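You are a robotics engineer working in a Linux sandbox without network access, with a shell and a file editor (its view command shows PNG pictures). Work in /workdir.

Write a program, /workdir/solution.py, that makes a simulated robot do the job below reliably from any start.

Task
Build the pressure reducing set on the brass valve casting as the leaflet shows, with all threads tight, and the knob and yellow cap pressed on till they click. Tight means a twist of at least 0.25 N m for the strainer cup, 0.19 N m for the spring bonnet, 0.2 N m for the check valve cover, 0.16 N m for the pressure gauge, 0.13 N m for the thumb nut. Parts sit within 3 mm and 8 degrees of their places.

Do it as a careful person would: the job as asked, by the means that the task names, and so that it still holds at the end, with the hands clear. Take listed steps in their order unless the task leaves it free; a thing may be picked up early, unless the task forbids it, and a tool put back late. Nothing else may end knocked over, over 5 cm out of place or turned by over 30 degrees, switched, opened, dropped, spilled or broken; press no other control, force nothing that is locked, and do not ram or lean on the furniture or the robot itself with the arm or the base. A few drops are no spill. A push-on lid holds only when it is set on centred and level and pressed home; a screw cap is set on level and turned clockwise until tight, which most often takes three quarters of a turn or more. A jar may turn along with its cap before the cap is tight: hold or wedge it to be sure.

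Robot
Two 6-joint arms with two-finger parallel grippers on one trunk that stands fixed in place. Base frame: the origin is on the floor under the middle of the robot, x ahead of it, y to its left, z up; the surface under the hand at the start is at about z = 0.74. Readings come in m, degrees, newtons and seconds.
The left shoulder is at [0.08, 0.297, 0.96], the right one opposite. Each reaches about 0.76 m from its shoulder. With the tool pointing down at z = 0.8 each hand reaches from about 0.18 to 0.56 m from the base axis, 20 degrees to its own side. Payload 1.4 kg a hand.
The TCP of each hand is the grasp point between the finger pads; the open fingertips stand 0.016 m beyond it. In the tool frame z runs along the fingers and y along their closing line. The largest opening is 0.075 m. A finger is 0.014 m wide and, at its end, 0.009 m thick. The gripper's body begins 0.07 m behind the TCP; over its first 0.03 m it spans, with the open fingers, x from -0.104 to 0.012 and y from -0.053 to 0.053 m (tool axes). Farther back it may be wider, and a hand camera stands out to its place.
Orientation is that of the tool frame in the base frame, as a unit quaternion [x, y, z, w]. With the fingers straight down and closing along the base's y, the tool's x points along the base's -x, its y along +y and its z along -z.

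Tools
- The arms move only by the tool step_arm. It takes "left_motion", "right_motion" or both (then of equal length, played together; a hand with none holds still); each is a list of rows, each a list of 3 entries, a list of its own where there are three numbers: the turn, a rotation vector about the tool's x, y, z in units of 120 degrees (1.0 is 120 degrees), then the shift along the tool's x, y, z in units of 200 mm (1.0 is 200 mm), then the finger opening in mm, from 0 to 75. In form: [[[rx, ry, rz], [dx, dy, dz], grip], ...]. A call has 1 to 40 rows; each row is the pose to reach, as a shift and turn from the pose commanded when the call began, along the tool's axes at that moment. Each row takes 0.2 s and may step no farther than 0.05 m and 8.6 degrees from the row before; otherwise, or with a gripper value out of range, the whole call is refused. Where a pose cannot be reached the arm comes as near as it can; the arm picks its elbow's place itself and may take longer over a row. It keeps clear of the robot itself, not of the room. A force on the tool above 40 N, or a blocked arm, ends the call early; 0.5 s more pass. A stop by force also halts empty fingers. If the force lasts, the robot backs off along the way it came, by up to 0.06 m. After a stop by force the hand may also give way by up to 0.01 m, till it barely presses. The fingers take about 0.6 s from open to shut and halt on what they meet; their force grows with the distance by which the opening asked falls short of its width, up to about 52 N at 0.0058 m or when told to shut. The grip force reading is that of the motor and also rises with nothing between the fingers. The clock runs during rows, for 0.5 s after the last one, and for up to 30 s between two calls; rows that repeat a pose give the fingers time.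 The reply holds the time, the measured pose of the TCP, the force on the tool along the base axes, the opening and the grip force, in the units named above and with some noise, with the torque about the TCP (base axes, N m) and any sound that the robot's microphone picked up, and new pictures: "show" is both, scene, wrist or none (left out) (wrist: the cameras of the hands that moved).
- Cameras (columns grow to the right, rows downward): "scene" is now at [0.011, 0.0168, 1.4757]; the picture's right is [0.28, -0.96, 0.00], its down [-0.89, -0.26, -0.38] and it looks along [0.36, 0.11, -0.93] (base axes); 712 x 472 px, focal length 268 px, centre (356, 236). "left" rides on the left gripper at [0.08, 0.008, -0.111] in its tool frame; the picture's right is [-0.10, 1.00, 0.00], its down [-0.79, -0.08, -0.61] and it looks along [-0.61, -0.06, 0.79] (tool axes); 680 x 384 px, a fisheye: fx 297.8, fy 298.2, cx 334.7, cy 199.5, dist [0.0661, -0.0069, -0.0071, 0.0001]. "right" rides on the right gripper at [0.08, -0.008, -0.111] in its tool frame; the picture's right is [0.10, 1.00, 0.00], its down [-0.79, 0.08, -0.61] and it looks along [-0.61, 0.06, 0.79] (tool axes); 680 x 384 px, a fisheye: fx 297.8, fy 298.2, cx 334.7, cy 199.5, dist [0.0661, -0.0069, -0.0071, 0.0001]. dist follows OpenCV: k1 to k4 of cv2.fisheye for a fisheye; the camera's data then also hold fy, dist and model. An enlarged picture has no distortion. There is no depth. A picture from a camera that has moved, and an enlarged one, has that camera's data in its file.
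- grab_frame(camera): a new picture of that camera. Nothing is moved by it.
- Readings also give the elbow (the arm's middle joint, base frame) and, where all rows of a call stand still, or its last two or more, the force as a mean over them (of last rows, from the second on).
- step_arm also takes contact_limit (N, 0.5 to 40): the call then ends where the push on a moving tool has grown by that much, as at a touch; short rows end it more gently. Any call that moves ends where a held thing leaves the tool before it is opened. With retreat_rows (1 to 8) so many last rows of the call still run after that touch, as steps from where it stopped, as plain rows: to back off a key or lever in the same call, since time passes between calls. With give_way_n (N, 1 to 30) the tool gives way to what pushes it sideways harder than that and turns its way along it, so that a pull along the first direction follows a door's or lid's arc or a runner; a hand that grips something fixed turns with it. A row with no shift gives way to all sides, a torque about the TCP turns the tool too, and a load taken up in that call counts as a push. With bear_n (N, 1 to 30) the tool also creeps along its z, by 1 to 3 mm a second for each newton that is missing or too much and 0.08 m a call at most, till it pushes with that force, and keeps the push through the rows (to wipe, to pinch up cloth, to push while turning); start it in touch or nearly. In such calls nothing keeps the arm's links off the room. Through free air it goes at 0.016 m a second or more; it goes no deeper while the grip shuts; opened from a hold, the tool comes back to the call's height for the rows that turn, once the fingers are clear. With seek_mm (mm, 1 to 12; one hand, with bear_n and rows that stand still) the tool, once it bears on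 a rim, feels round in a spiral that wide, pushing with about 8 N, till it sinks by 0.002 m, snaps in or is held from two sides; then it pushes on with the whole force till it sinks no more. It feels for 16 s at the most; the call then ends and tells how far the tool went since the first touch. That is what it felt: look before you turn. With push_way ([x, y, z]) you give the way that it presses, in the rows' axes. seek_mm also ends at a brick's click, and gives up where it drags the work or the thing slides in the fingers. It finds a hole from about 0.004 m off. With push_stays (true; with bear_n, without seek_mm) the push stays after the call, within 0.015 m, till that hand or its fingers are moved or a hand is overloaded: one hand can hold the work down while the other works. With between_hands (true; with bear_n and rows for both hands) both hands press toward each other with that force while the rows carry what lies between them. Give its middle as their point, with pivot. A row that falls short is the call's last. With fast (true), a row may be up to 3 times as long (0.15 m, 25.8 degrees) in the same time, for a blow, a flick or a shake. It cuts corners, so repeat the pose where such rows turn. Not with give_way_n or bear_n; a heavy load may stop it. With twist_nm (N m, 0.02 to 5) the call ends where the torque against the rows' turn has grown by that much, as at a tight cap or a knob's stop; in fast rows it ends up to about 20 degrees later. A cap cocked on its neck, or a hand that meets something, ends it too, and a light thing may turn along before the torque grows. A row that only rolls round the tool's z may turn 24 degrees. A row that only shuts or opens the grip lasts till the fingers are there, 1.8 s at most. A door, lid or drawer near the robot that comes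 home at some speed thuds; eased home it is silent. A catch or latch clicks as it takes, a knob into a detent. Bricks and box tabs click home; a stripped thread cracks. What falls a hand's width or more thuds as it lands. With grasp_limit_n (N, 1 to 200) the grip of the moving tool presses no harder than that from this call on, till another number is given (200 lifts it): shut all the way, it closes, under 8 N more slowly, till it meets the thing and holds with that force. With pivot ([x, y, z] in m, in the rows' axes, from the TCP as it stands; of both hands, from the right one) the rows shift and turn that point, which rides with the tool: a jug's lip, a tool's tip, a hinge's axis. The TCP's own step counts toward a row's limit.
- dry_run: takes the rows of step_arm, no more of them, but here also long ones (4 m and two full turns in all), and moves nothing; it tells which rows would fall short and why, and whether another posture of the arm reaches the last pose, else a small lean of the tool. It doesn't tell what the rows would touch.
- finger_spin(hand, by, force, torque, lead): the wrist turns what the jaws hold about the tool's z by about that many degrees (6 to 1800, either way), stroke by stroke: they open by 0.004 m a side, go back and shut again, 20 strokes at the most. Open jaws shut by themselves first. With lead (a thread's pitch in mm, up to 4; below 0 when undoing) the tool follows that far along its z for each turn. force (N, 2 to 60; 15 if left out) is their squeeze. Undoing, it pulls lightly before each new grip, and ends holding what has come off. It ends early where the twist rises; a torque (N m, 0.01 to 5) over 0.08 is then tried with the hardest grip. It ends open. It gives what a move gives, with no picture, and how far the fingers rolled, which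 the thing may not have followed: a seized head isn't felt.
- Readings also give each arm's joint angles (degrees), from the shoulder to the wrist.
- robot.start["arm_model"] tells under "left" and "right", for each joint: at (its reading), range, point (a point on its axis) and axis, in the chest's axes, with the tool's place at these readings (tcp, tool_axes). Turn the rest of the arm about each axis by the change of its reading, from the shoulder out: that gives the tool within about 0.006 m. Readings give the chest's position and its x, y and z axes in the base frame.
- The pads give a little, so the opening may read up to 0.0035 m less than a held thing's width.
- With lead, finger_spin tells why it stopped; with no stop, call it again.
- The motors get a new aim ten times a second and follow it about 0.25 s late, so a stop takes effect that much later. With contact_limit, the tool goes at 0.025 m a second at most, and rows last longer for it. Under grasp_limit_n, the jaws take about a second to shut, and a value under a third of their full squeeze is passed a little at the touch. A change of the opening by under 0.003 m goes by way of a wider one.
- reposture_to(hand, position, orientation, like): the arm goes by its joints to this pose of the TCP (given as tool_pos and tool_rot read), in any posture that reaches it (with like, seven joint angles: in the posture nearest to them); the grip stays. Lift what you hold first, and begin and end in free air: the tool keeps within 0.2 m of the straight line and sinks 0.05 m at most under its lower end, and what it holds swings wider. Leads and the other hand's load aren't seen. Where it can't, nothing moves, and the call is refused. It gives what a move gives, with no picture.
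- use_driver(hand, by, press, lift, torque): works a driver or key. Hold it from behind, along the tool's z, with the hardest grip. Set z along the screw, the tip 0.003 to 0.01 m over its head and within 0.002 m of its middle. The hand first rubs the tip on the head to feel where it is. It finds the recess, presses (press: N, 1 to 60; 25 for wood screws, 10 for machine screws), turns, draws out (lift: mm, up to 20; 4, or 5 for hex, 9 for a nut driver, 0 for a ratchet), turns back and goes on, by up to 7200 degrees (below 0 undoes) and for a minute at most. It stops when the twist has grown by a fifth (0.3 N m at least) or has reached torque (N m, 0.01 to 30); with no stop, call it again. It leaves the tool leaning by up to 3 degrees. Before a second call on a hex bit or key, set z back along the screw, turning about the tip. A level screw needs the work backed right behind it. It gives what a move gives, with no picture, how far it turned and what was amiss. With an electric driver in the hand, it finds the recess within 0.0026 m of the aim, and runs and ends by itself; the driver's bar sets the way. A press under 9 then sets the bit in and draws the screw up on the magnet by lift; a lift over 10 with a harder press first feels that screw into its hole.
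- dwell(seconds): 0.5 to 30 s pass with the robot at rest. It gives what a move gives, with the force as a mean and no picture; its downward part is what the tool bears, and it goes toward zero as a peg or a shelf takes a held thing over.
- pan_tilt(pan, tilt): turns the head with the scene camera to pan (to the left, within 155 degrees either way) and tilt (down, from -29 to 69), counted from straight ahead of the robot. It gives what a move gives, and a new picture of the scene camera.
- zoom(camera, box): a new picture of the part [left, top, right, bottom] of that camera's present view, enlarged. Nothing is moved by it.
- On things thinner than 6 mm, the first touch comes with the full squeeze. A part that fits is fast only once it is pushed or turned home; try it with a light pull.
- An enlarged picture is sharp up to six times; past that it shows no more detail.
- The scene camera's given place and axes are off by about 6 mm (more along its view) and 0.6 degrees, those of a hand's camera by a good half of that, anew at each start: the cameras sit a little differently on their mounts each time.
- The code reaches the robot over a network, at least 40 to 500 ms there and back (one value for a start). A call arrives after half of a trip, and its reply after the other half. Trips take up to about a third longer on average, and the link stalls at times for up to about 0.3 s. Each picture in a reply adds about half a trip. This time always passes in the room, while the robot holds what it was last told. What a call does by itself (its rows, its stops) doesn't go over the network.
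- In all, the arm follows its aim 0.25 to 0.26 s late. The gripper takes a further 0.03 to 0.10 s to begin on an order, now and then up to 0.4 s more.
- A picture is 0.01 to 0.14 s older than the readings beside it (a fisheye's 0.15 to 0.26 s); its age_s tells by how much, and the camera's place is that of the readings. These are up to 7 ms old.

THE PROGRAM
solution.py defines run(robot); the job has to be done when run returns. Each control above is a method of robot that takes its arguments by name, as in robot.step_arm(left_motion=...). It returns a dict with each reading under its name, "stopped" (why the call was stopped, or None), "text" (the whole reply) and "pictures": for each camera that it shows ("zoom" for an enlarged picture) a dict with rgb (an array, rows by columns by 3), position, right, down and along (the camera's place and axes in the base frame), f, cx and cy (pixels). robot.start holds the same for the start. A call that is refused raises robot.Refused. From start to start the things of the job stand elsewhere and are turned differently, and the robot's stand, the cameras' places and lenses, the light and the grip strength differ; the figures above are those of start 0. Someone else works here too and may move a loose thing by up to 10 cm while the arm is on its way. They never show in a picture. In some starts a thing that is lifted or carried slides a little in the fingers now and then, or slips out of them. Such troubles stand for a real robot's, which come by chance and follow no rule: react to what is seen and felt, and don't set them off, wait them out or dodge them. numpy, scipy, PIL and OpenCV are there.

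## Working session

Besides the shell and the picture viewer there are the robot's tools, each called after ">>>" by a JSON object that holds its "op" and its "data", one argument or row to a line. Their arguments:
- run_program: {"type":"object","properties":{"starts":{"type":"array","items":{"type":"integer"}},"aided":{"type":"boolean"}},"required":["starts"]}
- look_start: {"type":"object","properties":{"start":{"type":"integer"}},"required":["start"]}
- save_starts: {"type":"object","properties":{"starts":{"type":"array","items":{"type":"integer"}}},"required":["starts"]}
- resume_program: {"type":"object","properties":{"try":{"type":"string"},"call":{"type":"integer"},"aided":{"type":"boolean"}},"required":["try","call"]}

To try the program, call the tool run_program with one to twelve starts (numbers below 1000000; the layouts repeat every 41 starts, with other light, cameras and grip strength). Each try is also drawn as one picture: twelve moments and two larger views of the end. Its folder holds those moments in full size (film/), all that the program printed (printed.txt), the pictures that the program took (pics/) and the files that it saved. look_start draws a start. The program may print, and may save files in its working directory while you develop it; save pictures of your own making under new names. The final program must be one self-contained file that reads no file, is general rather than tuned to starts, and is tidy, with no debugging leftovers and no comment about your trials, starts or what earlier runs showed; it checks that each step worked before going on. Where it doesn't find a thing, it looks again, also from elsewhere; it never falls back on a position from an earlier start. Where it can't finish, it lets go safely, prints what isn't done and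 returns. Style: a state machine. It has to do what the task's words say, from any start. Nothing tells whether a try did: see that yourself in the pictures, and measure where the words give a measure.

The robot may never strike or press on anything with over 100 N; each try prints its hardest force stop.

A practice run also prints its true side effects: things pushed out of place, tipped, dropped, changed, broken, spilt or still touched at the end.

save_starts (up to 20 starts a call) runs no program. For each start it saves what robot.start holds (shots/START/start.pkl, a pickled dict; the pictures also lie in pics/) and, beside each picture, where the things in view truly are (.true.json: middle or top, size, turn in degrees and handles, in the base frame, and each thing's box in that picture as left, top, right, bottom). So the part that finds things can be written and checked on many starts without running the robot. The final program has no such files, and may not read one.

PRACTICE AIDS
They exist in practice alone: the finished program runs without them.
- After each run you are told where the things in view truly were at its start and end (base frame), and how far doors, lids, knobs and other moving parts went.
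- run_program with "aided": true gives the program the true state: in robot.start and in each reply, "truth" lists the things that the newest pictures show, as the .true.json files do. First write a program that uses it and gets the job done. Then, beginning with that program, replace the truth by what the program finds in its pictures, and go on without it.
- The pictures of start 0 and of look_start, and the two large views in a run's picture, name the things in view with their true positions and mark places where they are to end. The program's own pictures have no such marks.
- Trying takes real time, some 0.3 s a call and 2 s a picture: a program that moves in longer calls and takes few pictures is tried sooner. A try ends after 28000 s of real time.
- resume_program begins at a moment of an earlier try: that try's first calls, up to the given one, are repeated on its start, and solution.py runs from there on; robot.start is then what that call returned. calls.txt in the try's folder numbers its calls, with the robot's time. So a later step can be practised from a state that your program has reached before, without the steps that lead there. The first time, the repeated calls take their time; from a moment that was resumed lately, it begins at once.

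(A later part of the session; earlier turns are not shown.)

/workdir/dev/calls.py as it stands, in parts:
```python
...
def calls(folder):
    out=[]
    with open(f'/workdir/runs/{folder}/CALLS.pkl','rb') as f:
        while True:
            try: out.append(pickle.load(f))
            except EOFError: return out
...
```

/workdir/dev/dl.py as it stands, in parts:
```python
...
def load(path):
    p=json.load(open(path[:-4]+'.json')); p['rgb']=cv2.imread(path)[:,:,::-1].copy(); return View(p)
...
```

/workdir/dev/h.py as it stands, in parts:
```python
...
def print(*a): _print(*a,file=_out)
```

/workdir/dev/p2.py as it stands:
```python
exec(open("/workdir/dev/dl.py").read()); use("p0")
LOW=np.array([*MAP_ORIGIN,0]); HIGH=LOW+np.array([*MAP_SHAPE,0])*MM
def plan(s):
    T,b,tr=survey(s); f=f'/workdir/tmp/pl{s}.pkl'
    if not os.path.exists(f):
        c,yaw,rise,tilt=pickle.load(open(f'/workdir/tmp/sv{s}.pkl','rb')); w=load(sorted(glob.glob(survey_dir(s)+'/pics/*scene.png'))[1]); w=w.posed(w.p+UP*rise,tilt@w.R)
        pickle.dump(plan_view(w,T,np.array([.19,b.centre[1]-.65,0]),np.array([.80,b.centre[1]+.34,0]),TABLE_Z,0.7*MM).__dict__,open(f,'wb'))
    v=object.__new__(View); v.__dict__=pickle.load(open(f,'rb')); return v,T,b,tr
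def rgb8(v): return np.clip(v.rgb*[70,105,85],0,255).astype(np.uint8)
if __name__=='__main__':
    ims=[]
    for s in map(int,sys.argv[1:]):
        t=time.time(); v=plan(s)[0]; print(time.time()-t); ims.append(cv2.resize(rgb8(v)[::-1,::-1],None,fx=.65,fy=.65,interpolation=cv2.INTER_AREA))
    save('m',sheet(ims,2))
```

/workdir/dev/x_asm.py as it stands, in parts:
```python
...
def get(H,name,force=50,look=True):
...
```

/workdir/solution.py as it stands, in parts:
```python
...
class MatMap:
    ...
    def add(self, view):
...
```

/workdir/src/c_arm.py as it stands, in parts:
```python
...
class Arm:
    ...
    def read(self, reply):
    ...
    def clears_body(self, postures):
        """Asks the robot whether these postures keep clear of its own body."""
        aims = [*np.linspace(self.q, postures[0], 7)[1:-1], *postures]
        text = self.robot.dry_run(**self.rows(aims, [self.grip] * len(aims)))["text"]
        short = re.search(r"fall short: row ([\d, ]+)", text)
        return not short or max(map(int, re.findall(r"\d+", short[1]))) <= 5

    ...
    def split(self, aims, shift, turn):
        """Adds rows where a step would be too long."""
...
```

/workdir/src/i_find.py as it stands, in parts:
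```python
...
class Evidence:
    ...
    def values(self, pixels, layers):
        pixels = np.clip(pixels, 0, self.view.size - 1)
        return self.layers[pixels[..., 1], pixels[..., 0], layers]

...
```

```bash
cd /workdir && ls runs | tail -20; ls runs/024_start1 2>/dev/null | head -50; cat runs/024_*/OUT.txt | head -120
```

```text
016_start1
017_start1
018_start1
018_start3
019_start1
020_start1
021_start1
022_start1
022_start124
022_start42
022_start83
023_start1
023_start124
023_start165
023_start42
023_start83
024_start1
024_start124
024_start42
024_start83
00_pick_stop_lever.json
00_pick_stop_lever.png
01_pick_stop_lever.json
01_pick_stop_lever.png
02_held_stop_lever.json
02_held_stop_lever.png
03_port_stop_lever.json
03_port_stop_lever.png
04_done_stop_lever.json
04_done_stop_lever.png
05_pick_thumb_nut.json
05_pick_thumb_nut.png
06_pick_thumb_nut.json
06_pick_thumb_nut.png
07_held_thumb_nut.json
07_held_thumb_nut.png
08_above.json
08_above.png
09_entered.json
09_entered.png
10_t125.json
10_t125.png
11_t365.json
11_t365.png
12_t605.json
12_t605.png
13_t845.json
13_t845.png
14_t1085.json
14_t1085.png
15_t1325.json
15_t1325.png
16_t1564.json
16_t1564.png
17_t1804.json
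17_t1804.png
18_t2044.json
18_t2044.png
19_t2240.json
19_t2240.png
20_end.json
20_end.png
21_done_thumb_nut.json
21_done_thumb_nut.png
CALLS.pkl
LOG.pkl
OUT.txt
calls.txt
film
film.png
off [7.7  3.29 0.  ]
pick left stop lever c 3.8 mat 1 sh 0.43 miss [ 0.28 -0.27 -1.08] w 17.0 17.0 15.7
pick right stop lever c 0.8 mat 1 sh 0.49 miss [-0.84 -1.2  -0.96] w 17.0 17.0 15.6
  held [30.79 -0.01 20.58] axis [-0.58 -0.36] sh 0.31
  yaw 0 span -5 0 top 66
  port [ 0.75 -0.54  0.01] 0.61 held [30.42  0.49 21.9 ] [-0.33 -0.3 ]
  lined up [ 0.6 -0.3 67.7] F [-0.1  0.   1.2] Tz -0.02 w 15.6 roll 79  
  sink [ 0.4  0.1 59.6] F [1.4 0.1 2. ] Tz 0.02 w 15.6 roll 79  
  sink [ 0.8  1.8 51.5] F [0.  0.  1.7] Tz -0.06 w 15.6 roll 79  
  sink [ 0.8  2.  48.4] F [-1.1  0.8  2.9] Tz 0.01 w 15.6 roll 79  
   TRUE [ -2.71 -25.24] z [48. 60.] tilt 0 yaw 86.0 rel 0.0 c [0.465, -0.198] 86.0 t=122 n=111
pick right thumb nut c 3.5 mat 1 sh 0.73 miss [ 0.89  1.59 -1.04] w 19.0 19.0 19.0
pick right thumb nut c 0.8 mat 1 sh 0.73 miss [ 0.55  0.05 -0.33] w 19.0 19.0 18.7
  held [ 0.68  0.09 22.16] axis [-1.14 -0.28] sh 0.57
  lined up [-0.8  0.5 67.7] F [-0.7 -0.7 -1.4] Tz 0.03 w 18.7 roll -3  
  sink [-0.   0.4 61.8] F [-4.5 -0.1  2.6] Tz 0.0 w 18.7 roll -3  
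  sink [ 0.6  0.  61.7] F [-5.3  1.1  3.2] Tz 0.01 w 18.7 roll -3  
  turn 125 tot 125 [ 1.4  1.  60.9] F [ 2.5 -2.4  8.9] Tz 0.05 w 18.3 roll 116  
  turn 240 tot 365 [ 0.7  0.2 56. ] F [ 0.7 -2.2  8.6] Tz 0.07 w 17.7 roll 116  
  turn 240 tot 605 [ 0.7  0.9 55.4] F [ 2.6 -1.2  9.1] Tz 0.07 w 17.5 roll 116  
  turn 240 tot 845 [ 0.7  0.2 54.1] F [ 0.3 -2.3 10.4] Tz 0.08 w 17.3 roll 116  
  turn 240 tot 1085 [ 0.4  0.  52.4] F [ 0.  -2.2  9.6] Tz 0.08 w 18.3 roll 116  
  turn 240 tot 1325 [ 0.  -0.2 52.5] F [-1.3 -2.2  9. ] Tz 0.09 w 18.1 roll 116  
  turn 240 tot 1564 [ 0.2 -0.2 52.8] F [ 0.9 -2.4  8.5] Tz 0.06 w 17.5 roll 116  
  turn 240 tot 1804 [ 1.   0.5 52.3] F [ 1.1 -2.4 10.6] Tz 0.04 w 17.2 roll 116  
  turn 240 tot 2044 [ 0.8  0.6 52.5] F [ 2.7 -1.8  7.8] Tz 0.06 w 17.3 roll 116  
  turn 196 tot 2240 [ 2.2 -1.3 53. ] F [ 0.2  0.6 -0.8] Tz -0.06 w 17.5 roll 71 d): the torque grew by the amoun 
0.2:0.07 0.4:0.13 1.3:0.20 3.1:0.26 4.1:0.28 5.8:0.30 7.0:0.34 8.3:0.35 9.7:0.35 11.3:0.37 12.6:0.36 13.9:0.36 15.4:0.42 16.6:0.41 18.4:0.44 19.6:0.52
 {'name': 'stop lever', 'centre': [0.455, -0.336, 0.794], 'size': [0.065, 0.017, 0.012], 'yaw': 86.0, 'tilt': 0, 'foot_top_z': [0.788, 0.8]}
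off [-2.1 -3.9  0. ]
pick left stop lever c 3.8 mat 0 sh 0.53 miss [ 0.61  0.02 -0.07] w 17.0 17.0 16.0
pick right stop lever c 0.6 mat 0 sh 0.58 miss [0.24 0.47 0.34] w 17.0 17.0 15.6
  held [29.71  1.2  15.11] axis [-4.41  0.13] sh 0.48
  yaw 0 span -5 0 top 66
  port [ 0.96 -0.46  0.  ] 0.59 held [29.43  1.24 14.42] [-5.41  0.19]
  lined up [ 0.8 -0.8 67.1] F [0.3 0.1 1. ] Tz 0.01 w 15.6 roll 81  
  sink [ 0.6 -0.5 56.9] F [ 0.8 -0.2  1.7] Tz -0.04 w 15.6 roll 81  
  sink [ 1.   1.6 50. ] F [ 3.3 -2.   3.9] Tz 0.02 w 15.6 roll 81  
   TRUE [ -2.71 -25.24] z [48. 60.] tilt 0 yaw 87.0 rel 1.0 c [0.465, -0.198] 86.0 t=109 n=107
pick right thumb nut c 2.5 mat 1 sh 0.72 miss [-0.45  0.01 -0.41] w 19.0 19.0 18.4
  held [ 0.61  0.15 22.8 ] axis [0.25 0.04] sh 0.54
  lined up [ 1.   0.4 70.4] F [ 2.  -0.5  1.7] Tz 0.01 w 18.4 roll 1  
  sink [-0.2  0.7 61.1] F [-3.7  0.   2.7] Tz -0.03 w 18.4 roll 1  
  turn 239 tot 239 [ 0.3  0.8 57.8] F [-1.1 -1.9 13.4] Tz 0.04 w 17.4 roll 115  
  turn 240 tot 479 [ 0.2  1.  55.5] F [ 0.2 -2.4 11. ] Tz 0.08 w 17.9 roll 115  
  turn 239 tot 718 [ 0.4  0.3 53.4] F [-1.8 -2.4 12. ] Tz 0.06 w 18.5 roll 115  
  turn 240 tot 958 [ 0.4 -0.2 52.6] F [-1.8 -2.5 13. ] Tz 0.05 w 17.3 roll 115  
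  turn 240 tot 1198 [ 0.6  0.2 51.5] F [-1.6 -2.8 12.9] Tz 0.07 w 17.9 roll 115  
  turn 240 tot 1437 [ 0.9  0.6 51.9] F [-0.5 -1.8 13. ] Tz 0.08 w 18.6 roll 115  
  turn 239 tot 1676 [ 0.4 -0.3 51. ] F [-0.5 -2.8 12.3] Tz 0.08 w 17.3 roll 115  
  turn 240 tot 1916 [ 1.8  1.2 53.1] F [-2.  -2.6 13. ] Tz 0.07 w 17.7 roll 115  
  turn 239 tot 2156 [ 1.6  0.6 51.5] F [-1.7 -2.  12.3] Tz 0.09 w 18.4 roll 115  
  turn 23 tot 2179 [ 1.6  0.8 55.4] F [4.3 1.2 2.3] Tz -0.05 w 17.9 roll -89 ): the torque grew by the amount 
0.3:0.19 1.4:0.25 2.6:0.28 4.2:0.27 5.5:0.26 6.8:0.25 8.1:0.33 9.4:0.33 10.7:0.30 12.3:0.35 13.5:0.40 14.7:0.37 16.3:0.38 17.5:0.45 18.9:0.44 20.2:0.45 22.0:0.46
 {'name': 'stop lever', 'centre': [0.455, -0.336, 0.794], 'size': [0.065, 0.017, 0.012], 'yaw': 85.0, 'tilt': 0, 'foot_top_z': [0.788, 0.8]}
off [-4.91  2.72  0.  ]
pick left stop lever c 2.6 mat 1 sh 0.51 miss [0.06 0.04 0.07] w 17.0 17.0 16.0
pick right stop lever c 0.5 mat 1 sh 0.64 miss [-0.14  0.05 -0.93] w 17.0 17.0 15.6
  held [30.85  0.46 16.99] axis [-4.89 -0.17] sh 0.60
  yaw 0 span -5 0 top 66
  port [ 0.42 -0.26  0.  ] 0.62 held [31.51  1.11 16.91] [-4.65 -0.1 ]
  lined up [ 0.2  0.1 67.3] F [0.8 0.1 1.5] Tz -0.03 w 15.6 roll 80  
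  sink [ 0.8 -0.2 58.1] F [ 0.2 -0.1  0.8] Tz -0.03 w 15.6 roll 80  
  sink [ 1.1  0.5 50.3] F [-0.7 -0.7  3. ] Tz -0.02 w 15.6 roll 80  
   TRUE [ -2.71 -25.24] z [48. 60.] tilt 0 yaw 87.0 rel 1.0 c [0.465, -0.198] 86.0 t=132 n=109
pick right thumb nut c 2.7 mat 1 sh 0.75 miss [-0.9  -0.93 -1.31] w 19.0 19.0 18.3
  held [ 0.3   0.4  22.97] axis [-0.79 -0.11] sh 0.43
  lined up [ 0.7 -0.2 68.3] F [0.3 0.3 1. ] Tz -0.01 w 18.3 roll -4  
  sink [ 0.3  0.4 62. ] F [0.6 0.2 4. ] Tz 0.05 w 18.3 roll -4  
  sink [-0.  -0.4 61.9] F [2.4 0.5 5. ] Tz 0.07 w 18.3 roll -4  
  turn 124 tot 124 [ 0.5  0.7 60.9] F [-1.5 -1.8  8. ] Tz 0.04 w 18.3 roll 115  
  turn 240 tot 364 [-0.  -0.2 57.4] F [ 3.8 -1.4 -0.3] Tz 0.01 w 18.1 roll 115  
  turn 239 tot 604 [ 1.1  0.9 57.3] F [ 5.  -0.8 -0.2] Tz 0.04 w 17.5 roll 115  
  turn 240 tot 844 [ 0.7  0.  55.9] F [ 4.7 -2.1  0.4] Tz 0.07 w 18.2 roll 115  
  turn 240 tot 1084 [ 0.8  0.  54.9] F [ 1.5 -1.1 -0.1] Tz 0.07 w 18.6 roll 115  
  turn 240 tot 1324 [ 0.5 -0.8 52.9] F [ 4.  -0.9 -1.7] Tz 0.08 w 17.4 roll 115  
  turn 240 tot 1564 [ 0.1 -0.4 52.7] F [ 6.4 -2.3 -1. ] Tz 0.03 w 18.3 roll 116  
  turn 240 tot 1804 [ 0.1 -0.9 52.4] F [-0.2 -0.9 -0.1] Tz 0.08 w 18.5 roll 115  
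  turn 240 tot 2044 [ 0.9 -0.2 53.2] F [ 4.9  0.4 -0.1] Tz 0.05 w 17.4 roll 116  
  turn 151 tot 2194 [ 1.6 -0.4 54.1] F [-6.   1.6 -0.3] Tz -0.24 w 17.2 roll 28 d): the torque grew by the amoun 
0.1:0.03 0.3:0.13 1.0:0.21 2.2:0.26 3.8:0.28 5.0:0.26 6.6:0.29 7.8:0.28 9.3:0.33 10.6:0.40 12.1:0.35 13.4:0.38 14.7:0.38 16.1:0.42 17.5:0.43 19.2:0.46
 {'name': 'stop lever', 'centre': [0.457, -0.335, 0.794], 'size': [0.065, 0.017, 0.012], 'yaw': 86.0, 'tilt': 0, 'foot_top_z': [0.788, 0.8]}
off [-2.34  3.67  0.  ]
pick left stop lever c 3.8 mat 1 sh 0.58 miss [-0.56  1.6  -1.27] w 17.0 17.0 16.0
pick right stop lever c 0.7 mat 1 sh 0.51 miss [0.16 1.16 0.75] w 17.0 17.0 15.4
  held [29.47  0.14 15.7 ] axis [-4.    0.25] sh 0.55
  yaw 0 span -5 0 top 66
  port [ 1.02 -0.14  0.  ] 0.31 held [29.84  0.78 15.16] [-4.9   0.39]
  lined up [ 0.6  0.3 70. ] F [ 3.3 -1.   4.3] Tz 0.04 w 15.4 roll 81  
  sink [ 0.3 -0.8 69. ] F [ 0.8 -0.9  6.5] Tz 0.02 w 15.4 roll 81  
  seek [ 1.1 -0.5 63.6] F [0.8 0.3 1. ] Tz -0.01 w 15.4 roll 81 ): it sank and bears again, or i [('t_mean force', [-1.7, -0.31, 9.02]), (' first touch', [0.0005, -0.0008, -0.0068])]
  port [-0.7  -0.03 -0.  ] 0.32 held [29.89  0.66 15.63] [-3.72  0.39]
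  lined up [-1.1  0.3 66.9] F [-3.8  0.2 -0.6] Tz -0.01 w 15.4 roll 82  
  sink [ 1.7 -0.3 61.7] F [-2.2  0.9  4.6] Tz -0.02 w 15.4 roll 82  
  sink [ 1.9  1.  61.6] F [ 1.4 -1.3  7.9] Tz -0.03 w 15.4 roll 81  
  seek [ 2.5  0.7 56.5] F [-0.3 -0.3  1.5] Tz 0.03 w 15.4 roll 81 ): it sank and bears again, or i [('t_mean force', [-0.44, -0.97, 9.3]), (' first touch', [0.0009, -0.0009, -0.0055])]
  port [ 0.74 -0.07 -0.  ] 0.28 held [29.77  1.15 17.04] [1.57 0.37]
  lined up [ 1.3 -0.1 69.8] F [ 0.8 -0.7  1. ] Tz 0.03 w 15.4 roll 79  
  sink [-1.4  0.6 59. ] F [-0.5  0.3  1.8] Tz 0.01 w 15.4 roll 79  
  sink [-0.6  0.2 55.7] F [-0.9 -0.9  5.7] Tz 0.01 w 15.4 roll 79  
  seek [ 2.1  0.3 49.8] F [-6.3 -2.7  9.4] Tz -0.03 w 15.4 roll 80  [('t_mean force', [-1.26, -3.05, 9.74]), (' first touch', [0.002, -0.0016, -0.0053])]
   TRUE [-81.71  17.76] z [-2. 13.] tilt 2 yaw 174.0 rel 88.0 c [0.465, -0.198] 86.0 t=175 n=147
pick right thumb nut c 2.8 mat 1 sh 0.72 miss [-0.11  0.29  0.35] w 19.0 19.0 18.5
  held [ 0.23  0.03 21.8 ] axis [-0.27 -0.19] sh 0.64
  lined up [-0.2 -0.3 67.1] F [ 0.2 -0.5  0.5] Tz 0.0 w 18.5 roll -3  
  sink [ 0.5  0.1 65.6] F [ 1.8 -0.5  6.6] Tz 0.03 w 18.5 roll -3  
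  seek [ 0.2 -2.7 63.3] F [ 4.   1.7 10.6] Tz -0.03 w 18.5 roll -4  [('t_mean force', [-0.23, -0.12, 9.82]), (' first touch', [-0.0003, -0.0007, -0.0002])]
t: 249.3 left_tool_pos: [0.3808, -0.1374, 0.9116] left_tool_rot: [0.556, 0.75, -0.2, 0.296] left_contact_force: [1.0, 1.0, 0.0] left_mean force: [-0.04, 0.09, -0.07] left_torque: [-0.01, 0.01, -0.02] left_grip_width: 0.0746 left_grasp_force: 0.1 left_joint angles: [51.2, 35.5, 0.0, 80.5, 23.8, 77.2,
t: 273.5 left_tool_pos: [0.3809, -0.1373, 0.9115] left_tool_rot: [0.556, 0.75, -0.2, 0.296] left_contact_force: [0.1, 0.1, -0.4] left_torque: [-0.03, 0.02, 0.01] left_grip_width: 0.0746 left_grasp_force: 0.0 left_joint angles: [51.1, 35.5, 0.0, 80.5, 23.8, 77.2, -17.2] left_elbow: [0.172, 0.1662, 1.
t: 333.3 left_tool_pos: [0.3809, -0.1373, 0.9114] left_tool_rot: [0.556, 0.75, -0.2, 0.296] left_contact_force: [0.1, 0.9, 0.9] left_mean force: [0.0, -0.07, -0.07] left_torque: [0.01, 0.01, -0.02] left_grip_width: 0.0746 left_grasp_force: 0.1 left_joint angles: [51.2, 35.5, 0.0, 80.5, 23.8, 77.2, -
t: 359.1 left_tool_pos: [0.3809, -0.1373, 0.9113] left_tool_rot: [0.556, 0.75, -0.2, 0.296] left_contact_force: [-0.6, 0.9, -0.8] left_torque: [0.02, -0.03, 0.0] left_grip_width: 0.0746 left_grasp_force: 0.0 left_joint angles: [51.1, 35.5, 0.0, 80.5, 23.8, 77.2, -17.2] left_elbow: [0.172, 0.1662, 1.
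 {'name': 'stop lever', 'centre': [0.376, -0.293, 0.745], 'size': [0.065, 0.017, 0.012], 'yaw': 174.0, 'tilt': 2, 'foot_top_z': [0.738, 0.753]}
```

```bash
cd /workdir && rm -f tmp/m.png && python3 dev/p2.py 1 11 && cat dev/calls.py dev/show.py
```

```text
0.3023562431335449
0.29952239990234375
exec(open('/workdir/dev/dl.py').read())
def calls(folder):
    out=[]
    with open(f'/workdir/runs/{folder}/CALLS.pkl','rb') as f:
        while True:
            try: out.append(pickle.load(f))
            except EOFError: return out
def q_of(r,h): return inverse(h,np.array(r[h+'_tool_pos']),from_quaternion(r[h+'_tool_rot']))
def steps(folder,h):
    """(n, kind, q0, aim0, aim1, q1, reply, kw) for moves with known aims"""
    C=calls(folder); q=None; out=[]
    for i,(n,k,kw,r,aims) in enumerate(C):
        if h+'_tool_pos' not in r: continue
        q1=q_of(r,h); mine=kw.get('hand')==h or h+'_motion' in kw
        if mine and q is not None and aims and i+1<len(C) and C[i+1][4][h] is not None: out.append((n,k,q,aims[h],C[i+1][4][h],q1,r,kw))
        q=q1
    return out
exec(open('/workdir/dev/calls.py').read())
f,a,b=sys.argv[1],int(sys.argv[2]),int(sys.argv[3]); h=sys.argv[4] if len(sys.argv)>4 else 'right'
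for n,k,kw,r,aims in calls(f):
    if a<=n<=b and h+'_tool_pos' in r:
        rows=kw.get(h+'_motion'); o={x:y for x,y in kw.items() if x not in ('left_motion','right_motion','position','orientation','like','hand')}
        print(n,k[:4],len(rows) if rows else '',round(rows[-1][2]) if rows else '',o or '',f"t {r['t']:.1f}",(np.array(r[h+'_tool_pos'])*1000).round(1),'F',r[h+'_contact_force'],'T',r[h+'_torque'][2],'w',round(r[h+'_grip_width']*1000,1),r[h+'_grasp_force'],'roll',r[h+'_joint angles'][6],(r['stopped'] or '')[:200],r.get('heard',''))
```

View /workdir/tmp/m.png

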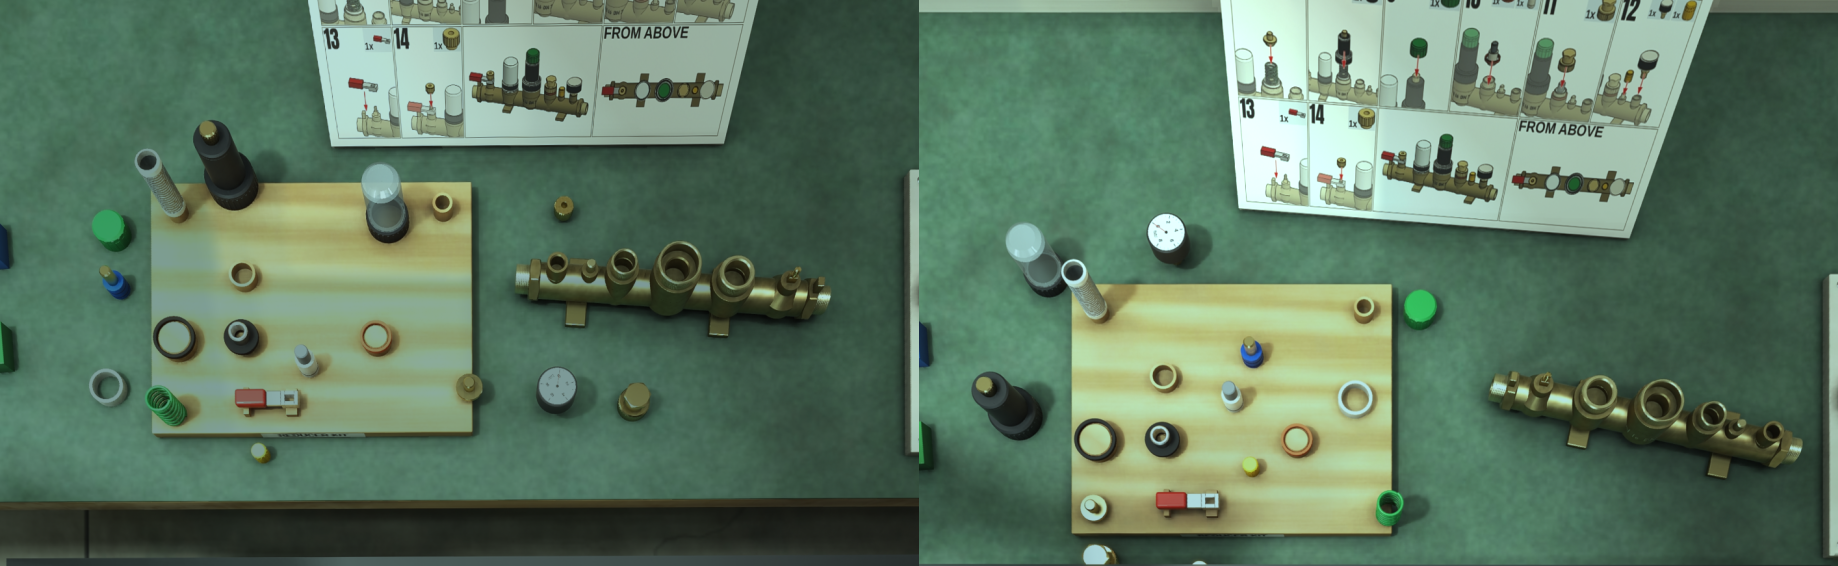

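```bash
cd /workdir && grep -l -i drag dev/*.py runs/*/OUT.txt runs/*/printed.txt 2>/dev/null | head; cat dev/x_r.py; cat dev/x_dry.py; head -c 2500 runs/018_start3/OUT.txt 2>/dev/null || head -c 2500 runs/018_start3/printed.txt
```

```text
runs/022_start1/OUT.txt
runs/023_start1/OUT.txt
def side(F,tag):
    X=F.site.at(.062); log(tag,F.rig.hand_zoom('left',X,0.01),F.scene.casting,F.arm)
def nut(H,robot,mode):
    k=KINDS['thumb nut']; get(H,k.name,200,False); F=Fitting(H); arm=F.arm; L=H.rig.arms['left']
    F.bring(); F.look(); X=F.site.at(.062)
    RL=tool_turn(-70*DEG,-40*DEG); C=X-0.33*heading(-70*DEG); C[2]=0.93
    H.travel(L,C-RL@L.mount_p,RL,grip=75); H.rig.hand_view('left'); side(F,'above')
    F.enter(); side(F,'entered'); turn=total=0; z=k.start
    if mode==3: arm.relax(); F.regrip(0,z); turn=F.turned(); side(F,'regripped')
    if mode==2:
        for i in range(4):
            r=robot.finger_spin(hand='right',by=500,lead=1.5,torque=.15,force=25); arm.read(r); arm.aim=None; arm.grip=arm.width; print(r['text'][:300].replace('\n',' ')); side(F,f'spin{i}')
    else:
        for i in range(11):
            z=max(k.start-PITCH*total/2/np.pi,k.seat)
            if turn-F.on<25*DEG: F.regrip(turn,z); turn=F.turned()
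            r=F.stroke(turn,F.on,z,step=7.5*DEG,twist_nm=0.17,**(dict(bear_n=[5,4,0,9][mode]) if mode!=1 or i==0 else {})); now=F.turned(); total+=turn-now
            trace(f'turn {(turn-now)/DEG:.0f} tot {total/DEG:.0f}',F,r); turn=now; side(F,f't{total/DEG:.0f}')
            if r['stopped'] and total>900*DEG: break
        if turn-F.on<25*DEG: F.regrip(turn,z); turn=F.turned()
        r=arm.stay(6,bear_n=12); LL=[]; t0=F.turned()
        for i in range(20):
            r=arm.twist(1.5*DEG,bear_n=12); LL.append(f"{(t0-F.turned())/DEG:.1f}:{arm.torque[2]:.2f}{r.get('heard','')}")
            if arm.torque[2]>.45 or r.get('heard'): break
        print(*LL)
    F.let_go(); side(F,'end'); print(true_of(F,robot,True)[:0],robot.truth['stop lever'])
def run(robot):
    robot=Counted(robot); H=setup(robot)
    try: fit(H,robot,'stop lever'); nut(H,robot,START//41)
    except Exception as e: print('TROUBLE',traceback.format_exc()[-900:])
def run(robot):
    robot=Counted(robot); L=[]; rng=np.random.default_rng(0); shown=0
    for hand in ('left','right'):
        arm=Arm(robot,hand); s=SIDE[hand]; other='left' if hand=='right' else 'right'
        Arm(robot,other).play_path([inverse(other,np.array([0.1,-0.6*s,1.0]),tool_down(-60*DEG*s))],fast=True) if hand=='left' else a0.play_path([inverse(other,np.array([0.1,-0.6*s,1.0]),tool_down(-60*DEG*s))],fast=True)
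        if hand=='right': arm=Arm(robot,hand); arm.read(robot.last); arm.lag=np.zeros(6)
        arm.play_path([inverse(hand,np.array([0.36,0.25*s,0.95]),tool_down(0))],fast=True); a0=arm
        p0,R0,_=forward(hand,arm.q+arm.lag); n=0
        while n<220:
            p=np.array([rng.uniform(.1,.36),s*rng.uniform(-.1,.55),rng.uniform(.76,.95)]); R=rot_z(rng.uniform(-3.2,3.2))@rot([0,rng.choice([0,0,rng.uniform(-.8,.8)]),0])@DOWN
            q=inverse(hand,p,R)
            if joint_room(q)<(-8*DEG if n%4==0 else 1*DEG): continue
            n+=1; rows=[]
            for k in range(1,7):
                pp,RR,_=forward(hand,arm.q+(q-arm.q)*k/6); rows.append([(rotvec(R0.T@RR)/(120*DEG)).tolist(),(R0.T@(pp-p0)/0.2).tolist(),75])
            try: r=robot.dry_run(**{hand+'_motion':rows})
            except Exception as e: r={'text':'REFUSED '+str(e)}
            L.append((hand,p,R,q,r['text']))
            if n<5 and hand=='left': print(list(r),r['text'][:500])
    pickle.dump(L,open('L.pkl','wb')); print(robot.n,robot.t)
121 155.5
t: 156.5
left_tool_pos: [0.1992, 0.5534, 0.9992]
left_tool_rot: [0.0, 1.0, 0.0, -0.005]
left_contact_force: [0.1, 0.5, 0.2]
left_torque: [0.01, 0.01, 0.02]
left_grip_width: 0.075
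left_grasp_force: 0.0
left_joint angles: [-53.9, 9.3, 0.0, 90.3, 80.8, 90.5, -53.9]
left_elbow: [0.0964, 0.3518, 1.2197]
right_tool_pos: [0.4196, -0.2955, 0.8985]
right_tool_rot: [-0.322, 0.947, 0.001, -0.005]
right_contact_force: [0.0, -0.5, -2.1]
right_torque: [0.0, -0.06, 0.03]
right_grip_width: 0.0748
right_grasp_force: 0.0
right_joint angles: [4.5, 29.8, 0.0, 85.6, 65.2, 90.0, -33.0]
right_elbow: [0.2106, -0.2886, 1.1902]
chest position: [-0.0001, 0.0, 0.9599]
chest axes: [[1.0, 0.0, 0.0], [0.0, 1.0, 0.0], [0.0, 0.0, 1.0]]
head pan, tilt: [-5.7, 67.4] 1.0 [ 0.42 -0.3   0.89]
```

```bash
cd /workdir && cat > tmp/q.py <<'E'
exec(open('/workdir/dev/calls.py').read())
k=0
for f in sorted(glob.glob('/workdir/runs/*/CALLS.pkl')):
    for n,kk,kw,r,a in calls(f.split('/')[-2]):
        if kk=='dry_run' and 'fall short' in r['text'] and k<6: k+=1; print(f[13:],n,len(list(kw.values())[0]),r['text'][:700],'\n')
S={}
for f in sorted(glob.glob('/workdir/runs/*/CALLS.pkl')):
    for n,kk,kw,r,a in calls(f.split('/')[-2]):
        if r.get('stopped'): key=re.sub(r'[\d.]+','#',r['stopped'])[:230]; S[key]=S.get(key,0)+1
        if r.get('heard'): S['H '+str(r['heard'])]=S.get('H '+str(r['heard']),0)+1
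for k,v in S.items(): print(v,k)
E
python3 tmp/q.py; python3 -c "
import json
for s in (1,11):
    d=json.load(open(f'/workdir/shots/{s}/pics/000_scene.true.json')); print([k for k in d]); print([ (o['name'],o['centre'],o['size']) for o in d['things']][:3])"
```

```text
18 stopped in row # (left hand): the force on the tool changed by as much as was asked; the commanded pose now lies on the row's line, as far along as the tool got
6 stopped in row # (right hand): the force on the tool changed by as much as was asked; the commanded pose now lies on the row's line, as far along as the tool got
20 stopped in row # (right hand): the torque grew by the amount asked; the commanded pose is now the measured one
4 stopped in row # (right hand): the held thing left the tool; the commanded pose is now the measured one
3 H snap
4 stopped in row # (right hand): it sank and bears again, or is held from two sides; the commanded pose is now the measured one
1 the grip shut on nothing
3 the arm has no room for the strokes
['time_s', 'things']
[('valve casting', [0.465, -0.198, 0.773], [0.325, 0.072, 0.066]), ('strainer mesh', [0.552, 0.32, 0.794], [0.023, 0.023, 0.06]), ('cup seal', [0.414, 0.32, 0.766], [0.042, 0.042, 0.004])]
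['time_s', 'things']
[('valve casting', [0.338, -0.303, 0.773], [0.325, 0.072, 0.066]), ('strainer mesh', [0.452, 0.27, 0.794], [0.023, 0.023, 0.06]), ('cup seal', [0.314, 0.27, 0.766], [0.042, 0.042, 0.004])]
```

```bash
cd /workdir && grep -i -B2 -A14 drag runs/023_start1/OUT.txt | cut -c1-220 | head -60; ls runs/*/L.pkl; python3 - <<'E'
import pickle,glob,numpy as np
f=sorted(glob.glob('/workdir/runs/*/L.pkl'))
for g in f:
    L=pickle.load(open(g,'rb'))
    if len(L)>300 and len(L[0])==5:
        print(g,len(L)); seen=set()
        import re
        for h,p,R,q,t in L:
            key=re.sub(r'[\d.]+','#',t)[:120]
            if key not in seen: seen.add(key); print(h,p.round(2),t[:420].replace('\n',' | '))
E
```

```text
off [7.79 3.31 0.  ]
grip 46.8 [-1.3  0.5  1.6]
dragged [ -0.83 -14.96  -2.72] [ 3.8  4.2 -2.7] [ 0.02 -0.1   0.02] None
casting {'name': 'valve casting', 'centre': [0.463, -0.208, 0.773], 'size': [0.325, 0.072, 0.066], 'yaw': 88.0, 'tilt': 0, 'foot_top_z': [0.74, 0.806]}
grip 45.900000000000006 [-0.6 -1.2  2.1]
dragged [-6.6  -3.91 -0.2 ] [ 4.  -1.3 -0.6] [0.04 0.36 0.48] None
casting {'name': 'valve casting', 'centre': [0.454, -0.212, 0.773], 'size': [0.325, 0.072, 0.066], 'yaw': 81.0, 'tilt': 0, 'foot_top_z': [0.74, 0.806]}
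grip 46.8 [-0.3 -1.1  1.5]
dragged [ 0.12 -1.76 -0.7 ] [-9.1 -1.  -0.1] [ 0.24 -0.4  -0.38] None
lift [-0.36 -1.8  -0.23] [-1.1 -0.2 -4.9] [ 0.11 -0.34 -0.26] None
lift [-0.63 -1.8  -0.12] [-2.3  0.  -8.2] [ 0.26 -0.28 -0.18] None
lift [-1.73 -3.33  0.63] [-0.3 -0.4 -9.6] [ 0.22 -0.22 -0.11] None
lift [-2.79 -3.89  0.96] [ -1.5   0.6 -11.5] [ 0.26 -0.21 -0.02] None
casting {'name': 'valve casting', 'centre': [0.448, -0.217, 0.773], 'size': [0.325, 0.072, 0.066], 'yaw': 90.0, 'tilt': 0, 'foot_top_z': [0.74, 0.806]}
pick left strainer cup c 1.6 mat 0 sh 0.41 miss [-0.4   1.47  1.68] w 38.0 38.0 38.1
pick right strainer cup c 0.9 mat 1 sh 0.59 miss [-1.4   0.17 -1.72] w 38.0 38.0 37.6
  held [ 2.25  0.26 52.27] axis [ 1.8 -0.3] sh 0.64
  yaw 5 span -125 120 top 56
  port [ 0.69  0.09 -0.09] 0.52 held [ 1.78  0.15 52.46] [ 1.81 -0.41]
  lined up [-0.6  0.  59.3] F [ 1.4 -0.1 -0.2] Tz 0.02 w 37.6 roll -3  
  sink [-0.3 -1.4 52.1] F [-4.1 -0.9  4.4] Tz -0.01 w 37.6 roll -3  
       TRUE [-0.3 -2. ] z [ 50. 111.] tilt 0 yaw -166.0 rel 104.0 c [0.449, -0.216] 90.0
  turn 124 tot 124 [ 4.9  3.2 51.1] F [ 1.3 -0.5  7. ] Tz 0.09 w 37.6 roll 115  
runs/010_start1/L.pkl
runs/010_start2/L.pkl
runs/011_start1/L.pkl
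runs/011_start3/L.pkl
runs/013_start1/L.pkl
runs/013_start4/L.pkl
runs/015_start1/L.pkl
runs/018_start1/L.pkl
runs/018_start3/L.pkl
runs/019_start1/L.pkl
/workdir/runs/015_start1/L.pkl 440
left [0.27 0.08 0.77] left hand would fall short: row 6 (row 6: joint 6 at its end (1 is at the shoulder); short by 0.01 m and 6.0 degrees; no clear posture reaches the last pose from here)
left [0.26 0.37 0.86] left hand would fall short: row 6 (row 6: the arm would meet the robot's body; short by 0.009 m and 8.0 degrees; no clear posture reaches the last pose from here; it does with the tool turned by [-12.0, 5.0, -7.0] degrees about the base axes)
left [0.27 0.32 0.88] every row is in reach
left [0.12 0.44 0.83] left hand would fall short: row 5, 6 (row 5: the arm would meet the robot's body; short by 0.042 m and 10.0 degrees; no clear posture reaches the last pose from here)
left [0.13 0.19 0.83] left hand would fall short: row 4, 5, 6 (row 4: the arm would meet the robot's body; short by 0.016 m and 6.0 degrees; no clear posture reaches the last pose from here)
left [ 0.26 -0.1   0.9 ] left hand would fall short: row 6 (row 6: joint 6 at its end (1 is at the shoulder); short by 0.03 m and 103.0 degrees; another posture of the arm reaches the last pose)
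right [ 0.12 -0.39  0.81] right hand would fall short: row 5, 6 (row 5: the arm would meet the robot's body; short by 0.044 m and 10.0 degrees; no clear posture reaches the last pose from here)
right [0.25 0.06 0.87] right hand would fall short: row 6 (row 6: joint 6 at its end (1 is at the shoulder); short by 0.028 m and 111.0 degrees; another posture of the arm reaches the last pose)
right [ 0.15 -0.14  0.76] right hand would fall short: row 4, 5, 6 (row 4: the arm would meet the robot's body; short by 0.005 m and 2.0 degrees; no clear posture reaches the last pose from here)
right [0.21 0.08 0.8 ] right hand would fall short: row 6 (row 6: the arm would meet the robot's body; short by 0.016 m and 3.0 degrees; no clear posture reaches the last pose from here; it does with the tool turned by [6.0, 29.0, 0.0] degrees about the base axes)
right [ 0.21 -0.08  0.86] right hand would fall short: row 6 (row 6: joint 6 at its end (1 is at the shoulder); short by 0.004 m and 2.0 degrees; no clear posture reaches the last pose from here; it does with the tool turned by [5.0, 14.0, -3.0] degrees about the base axes)
```

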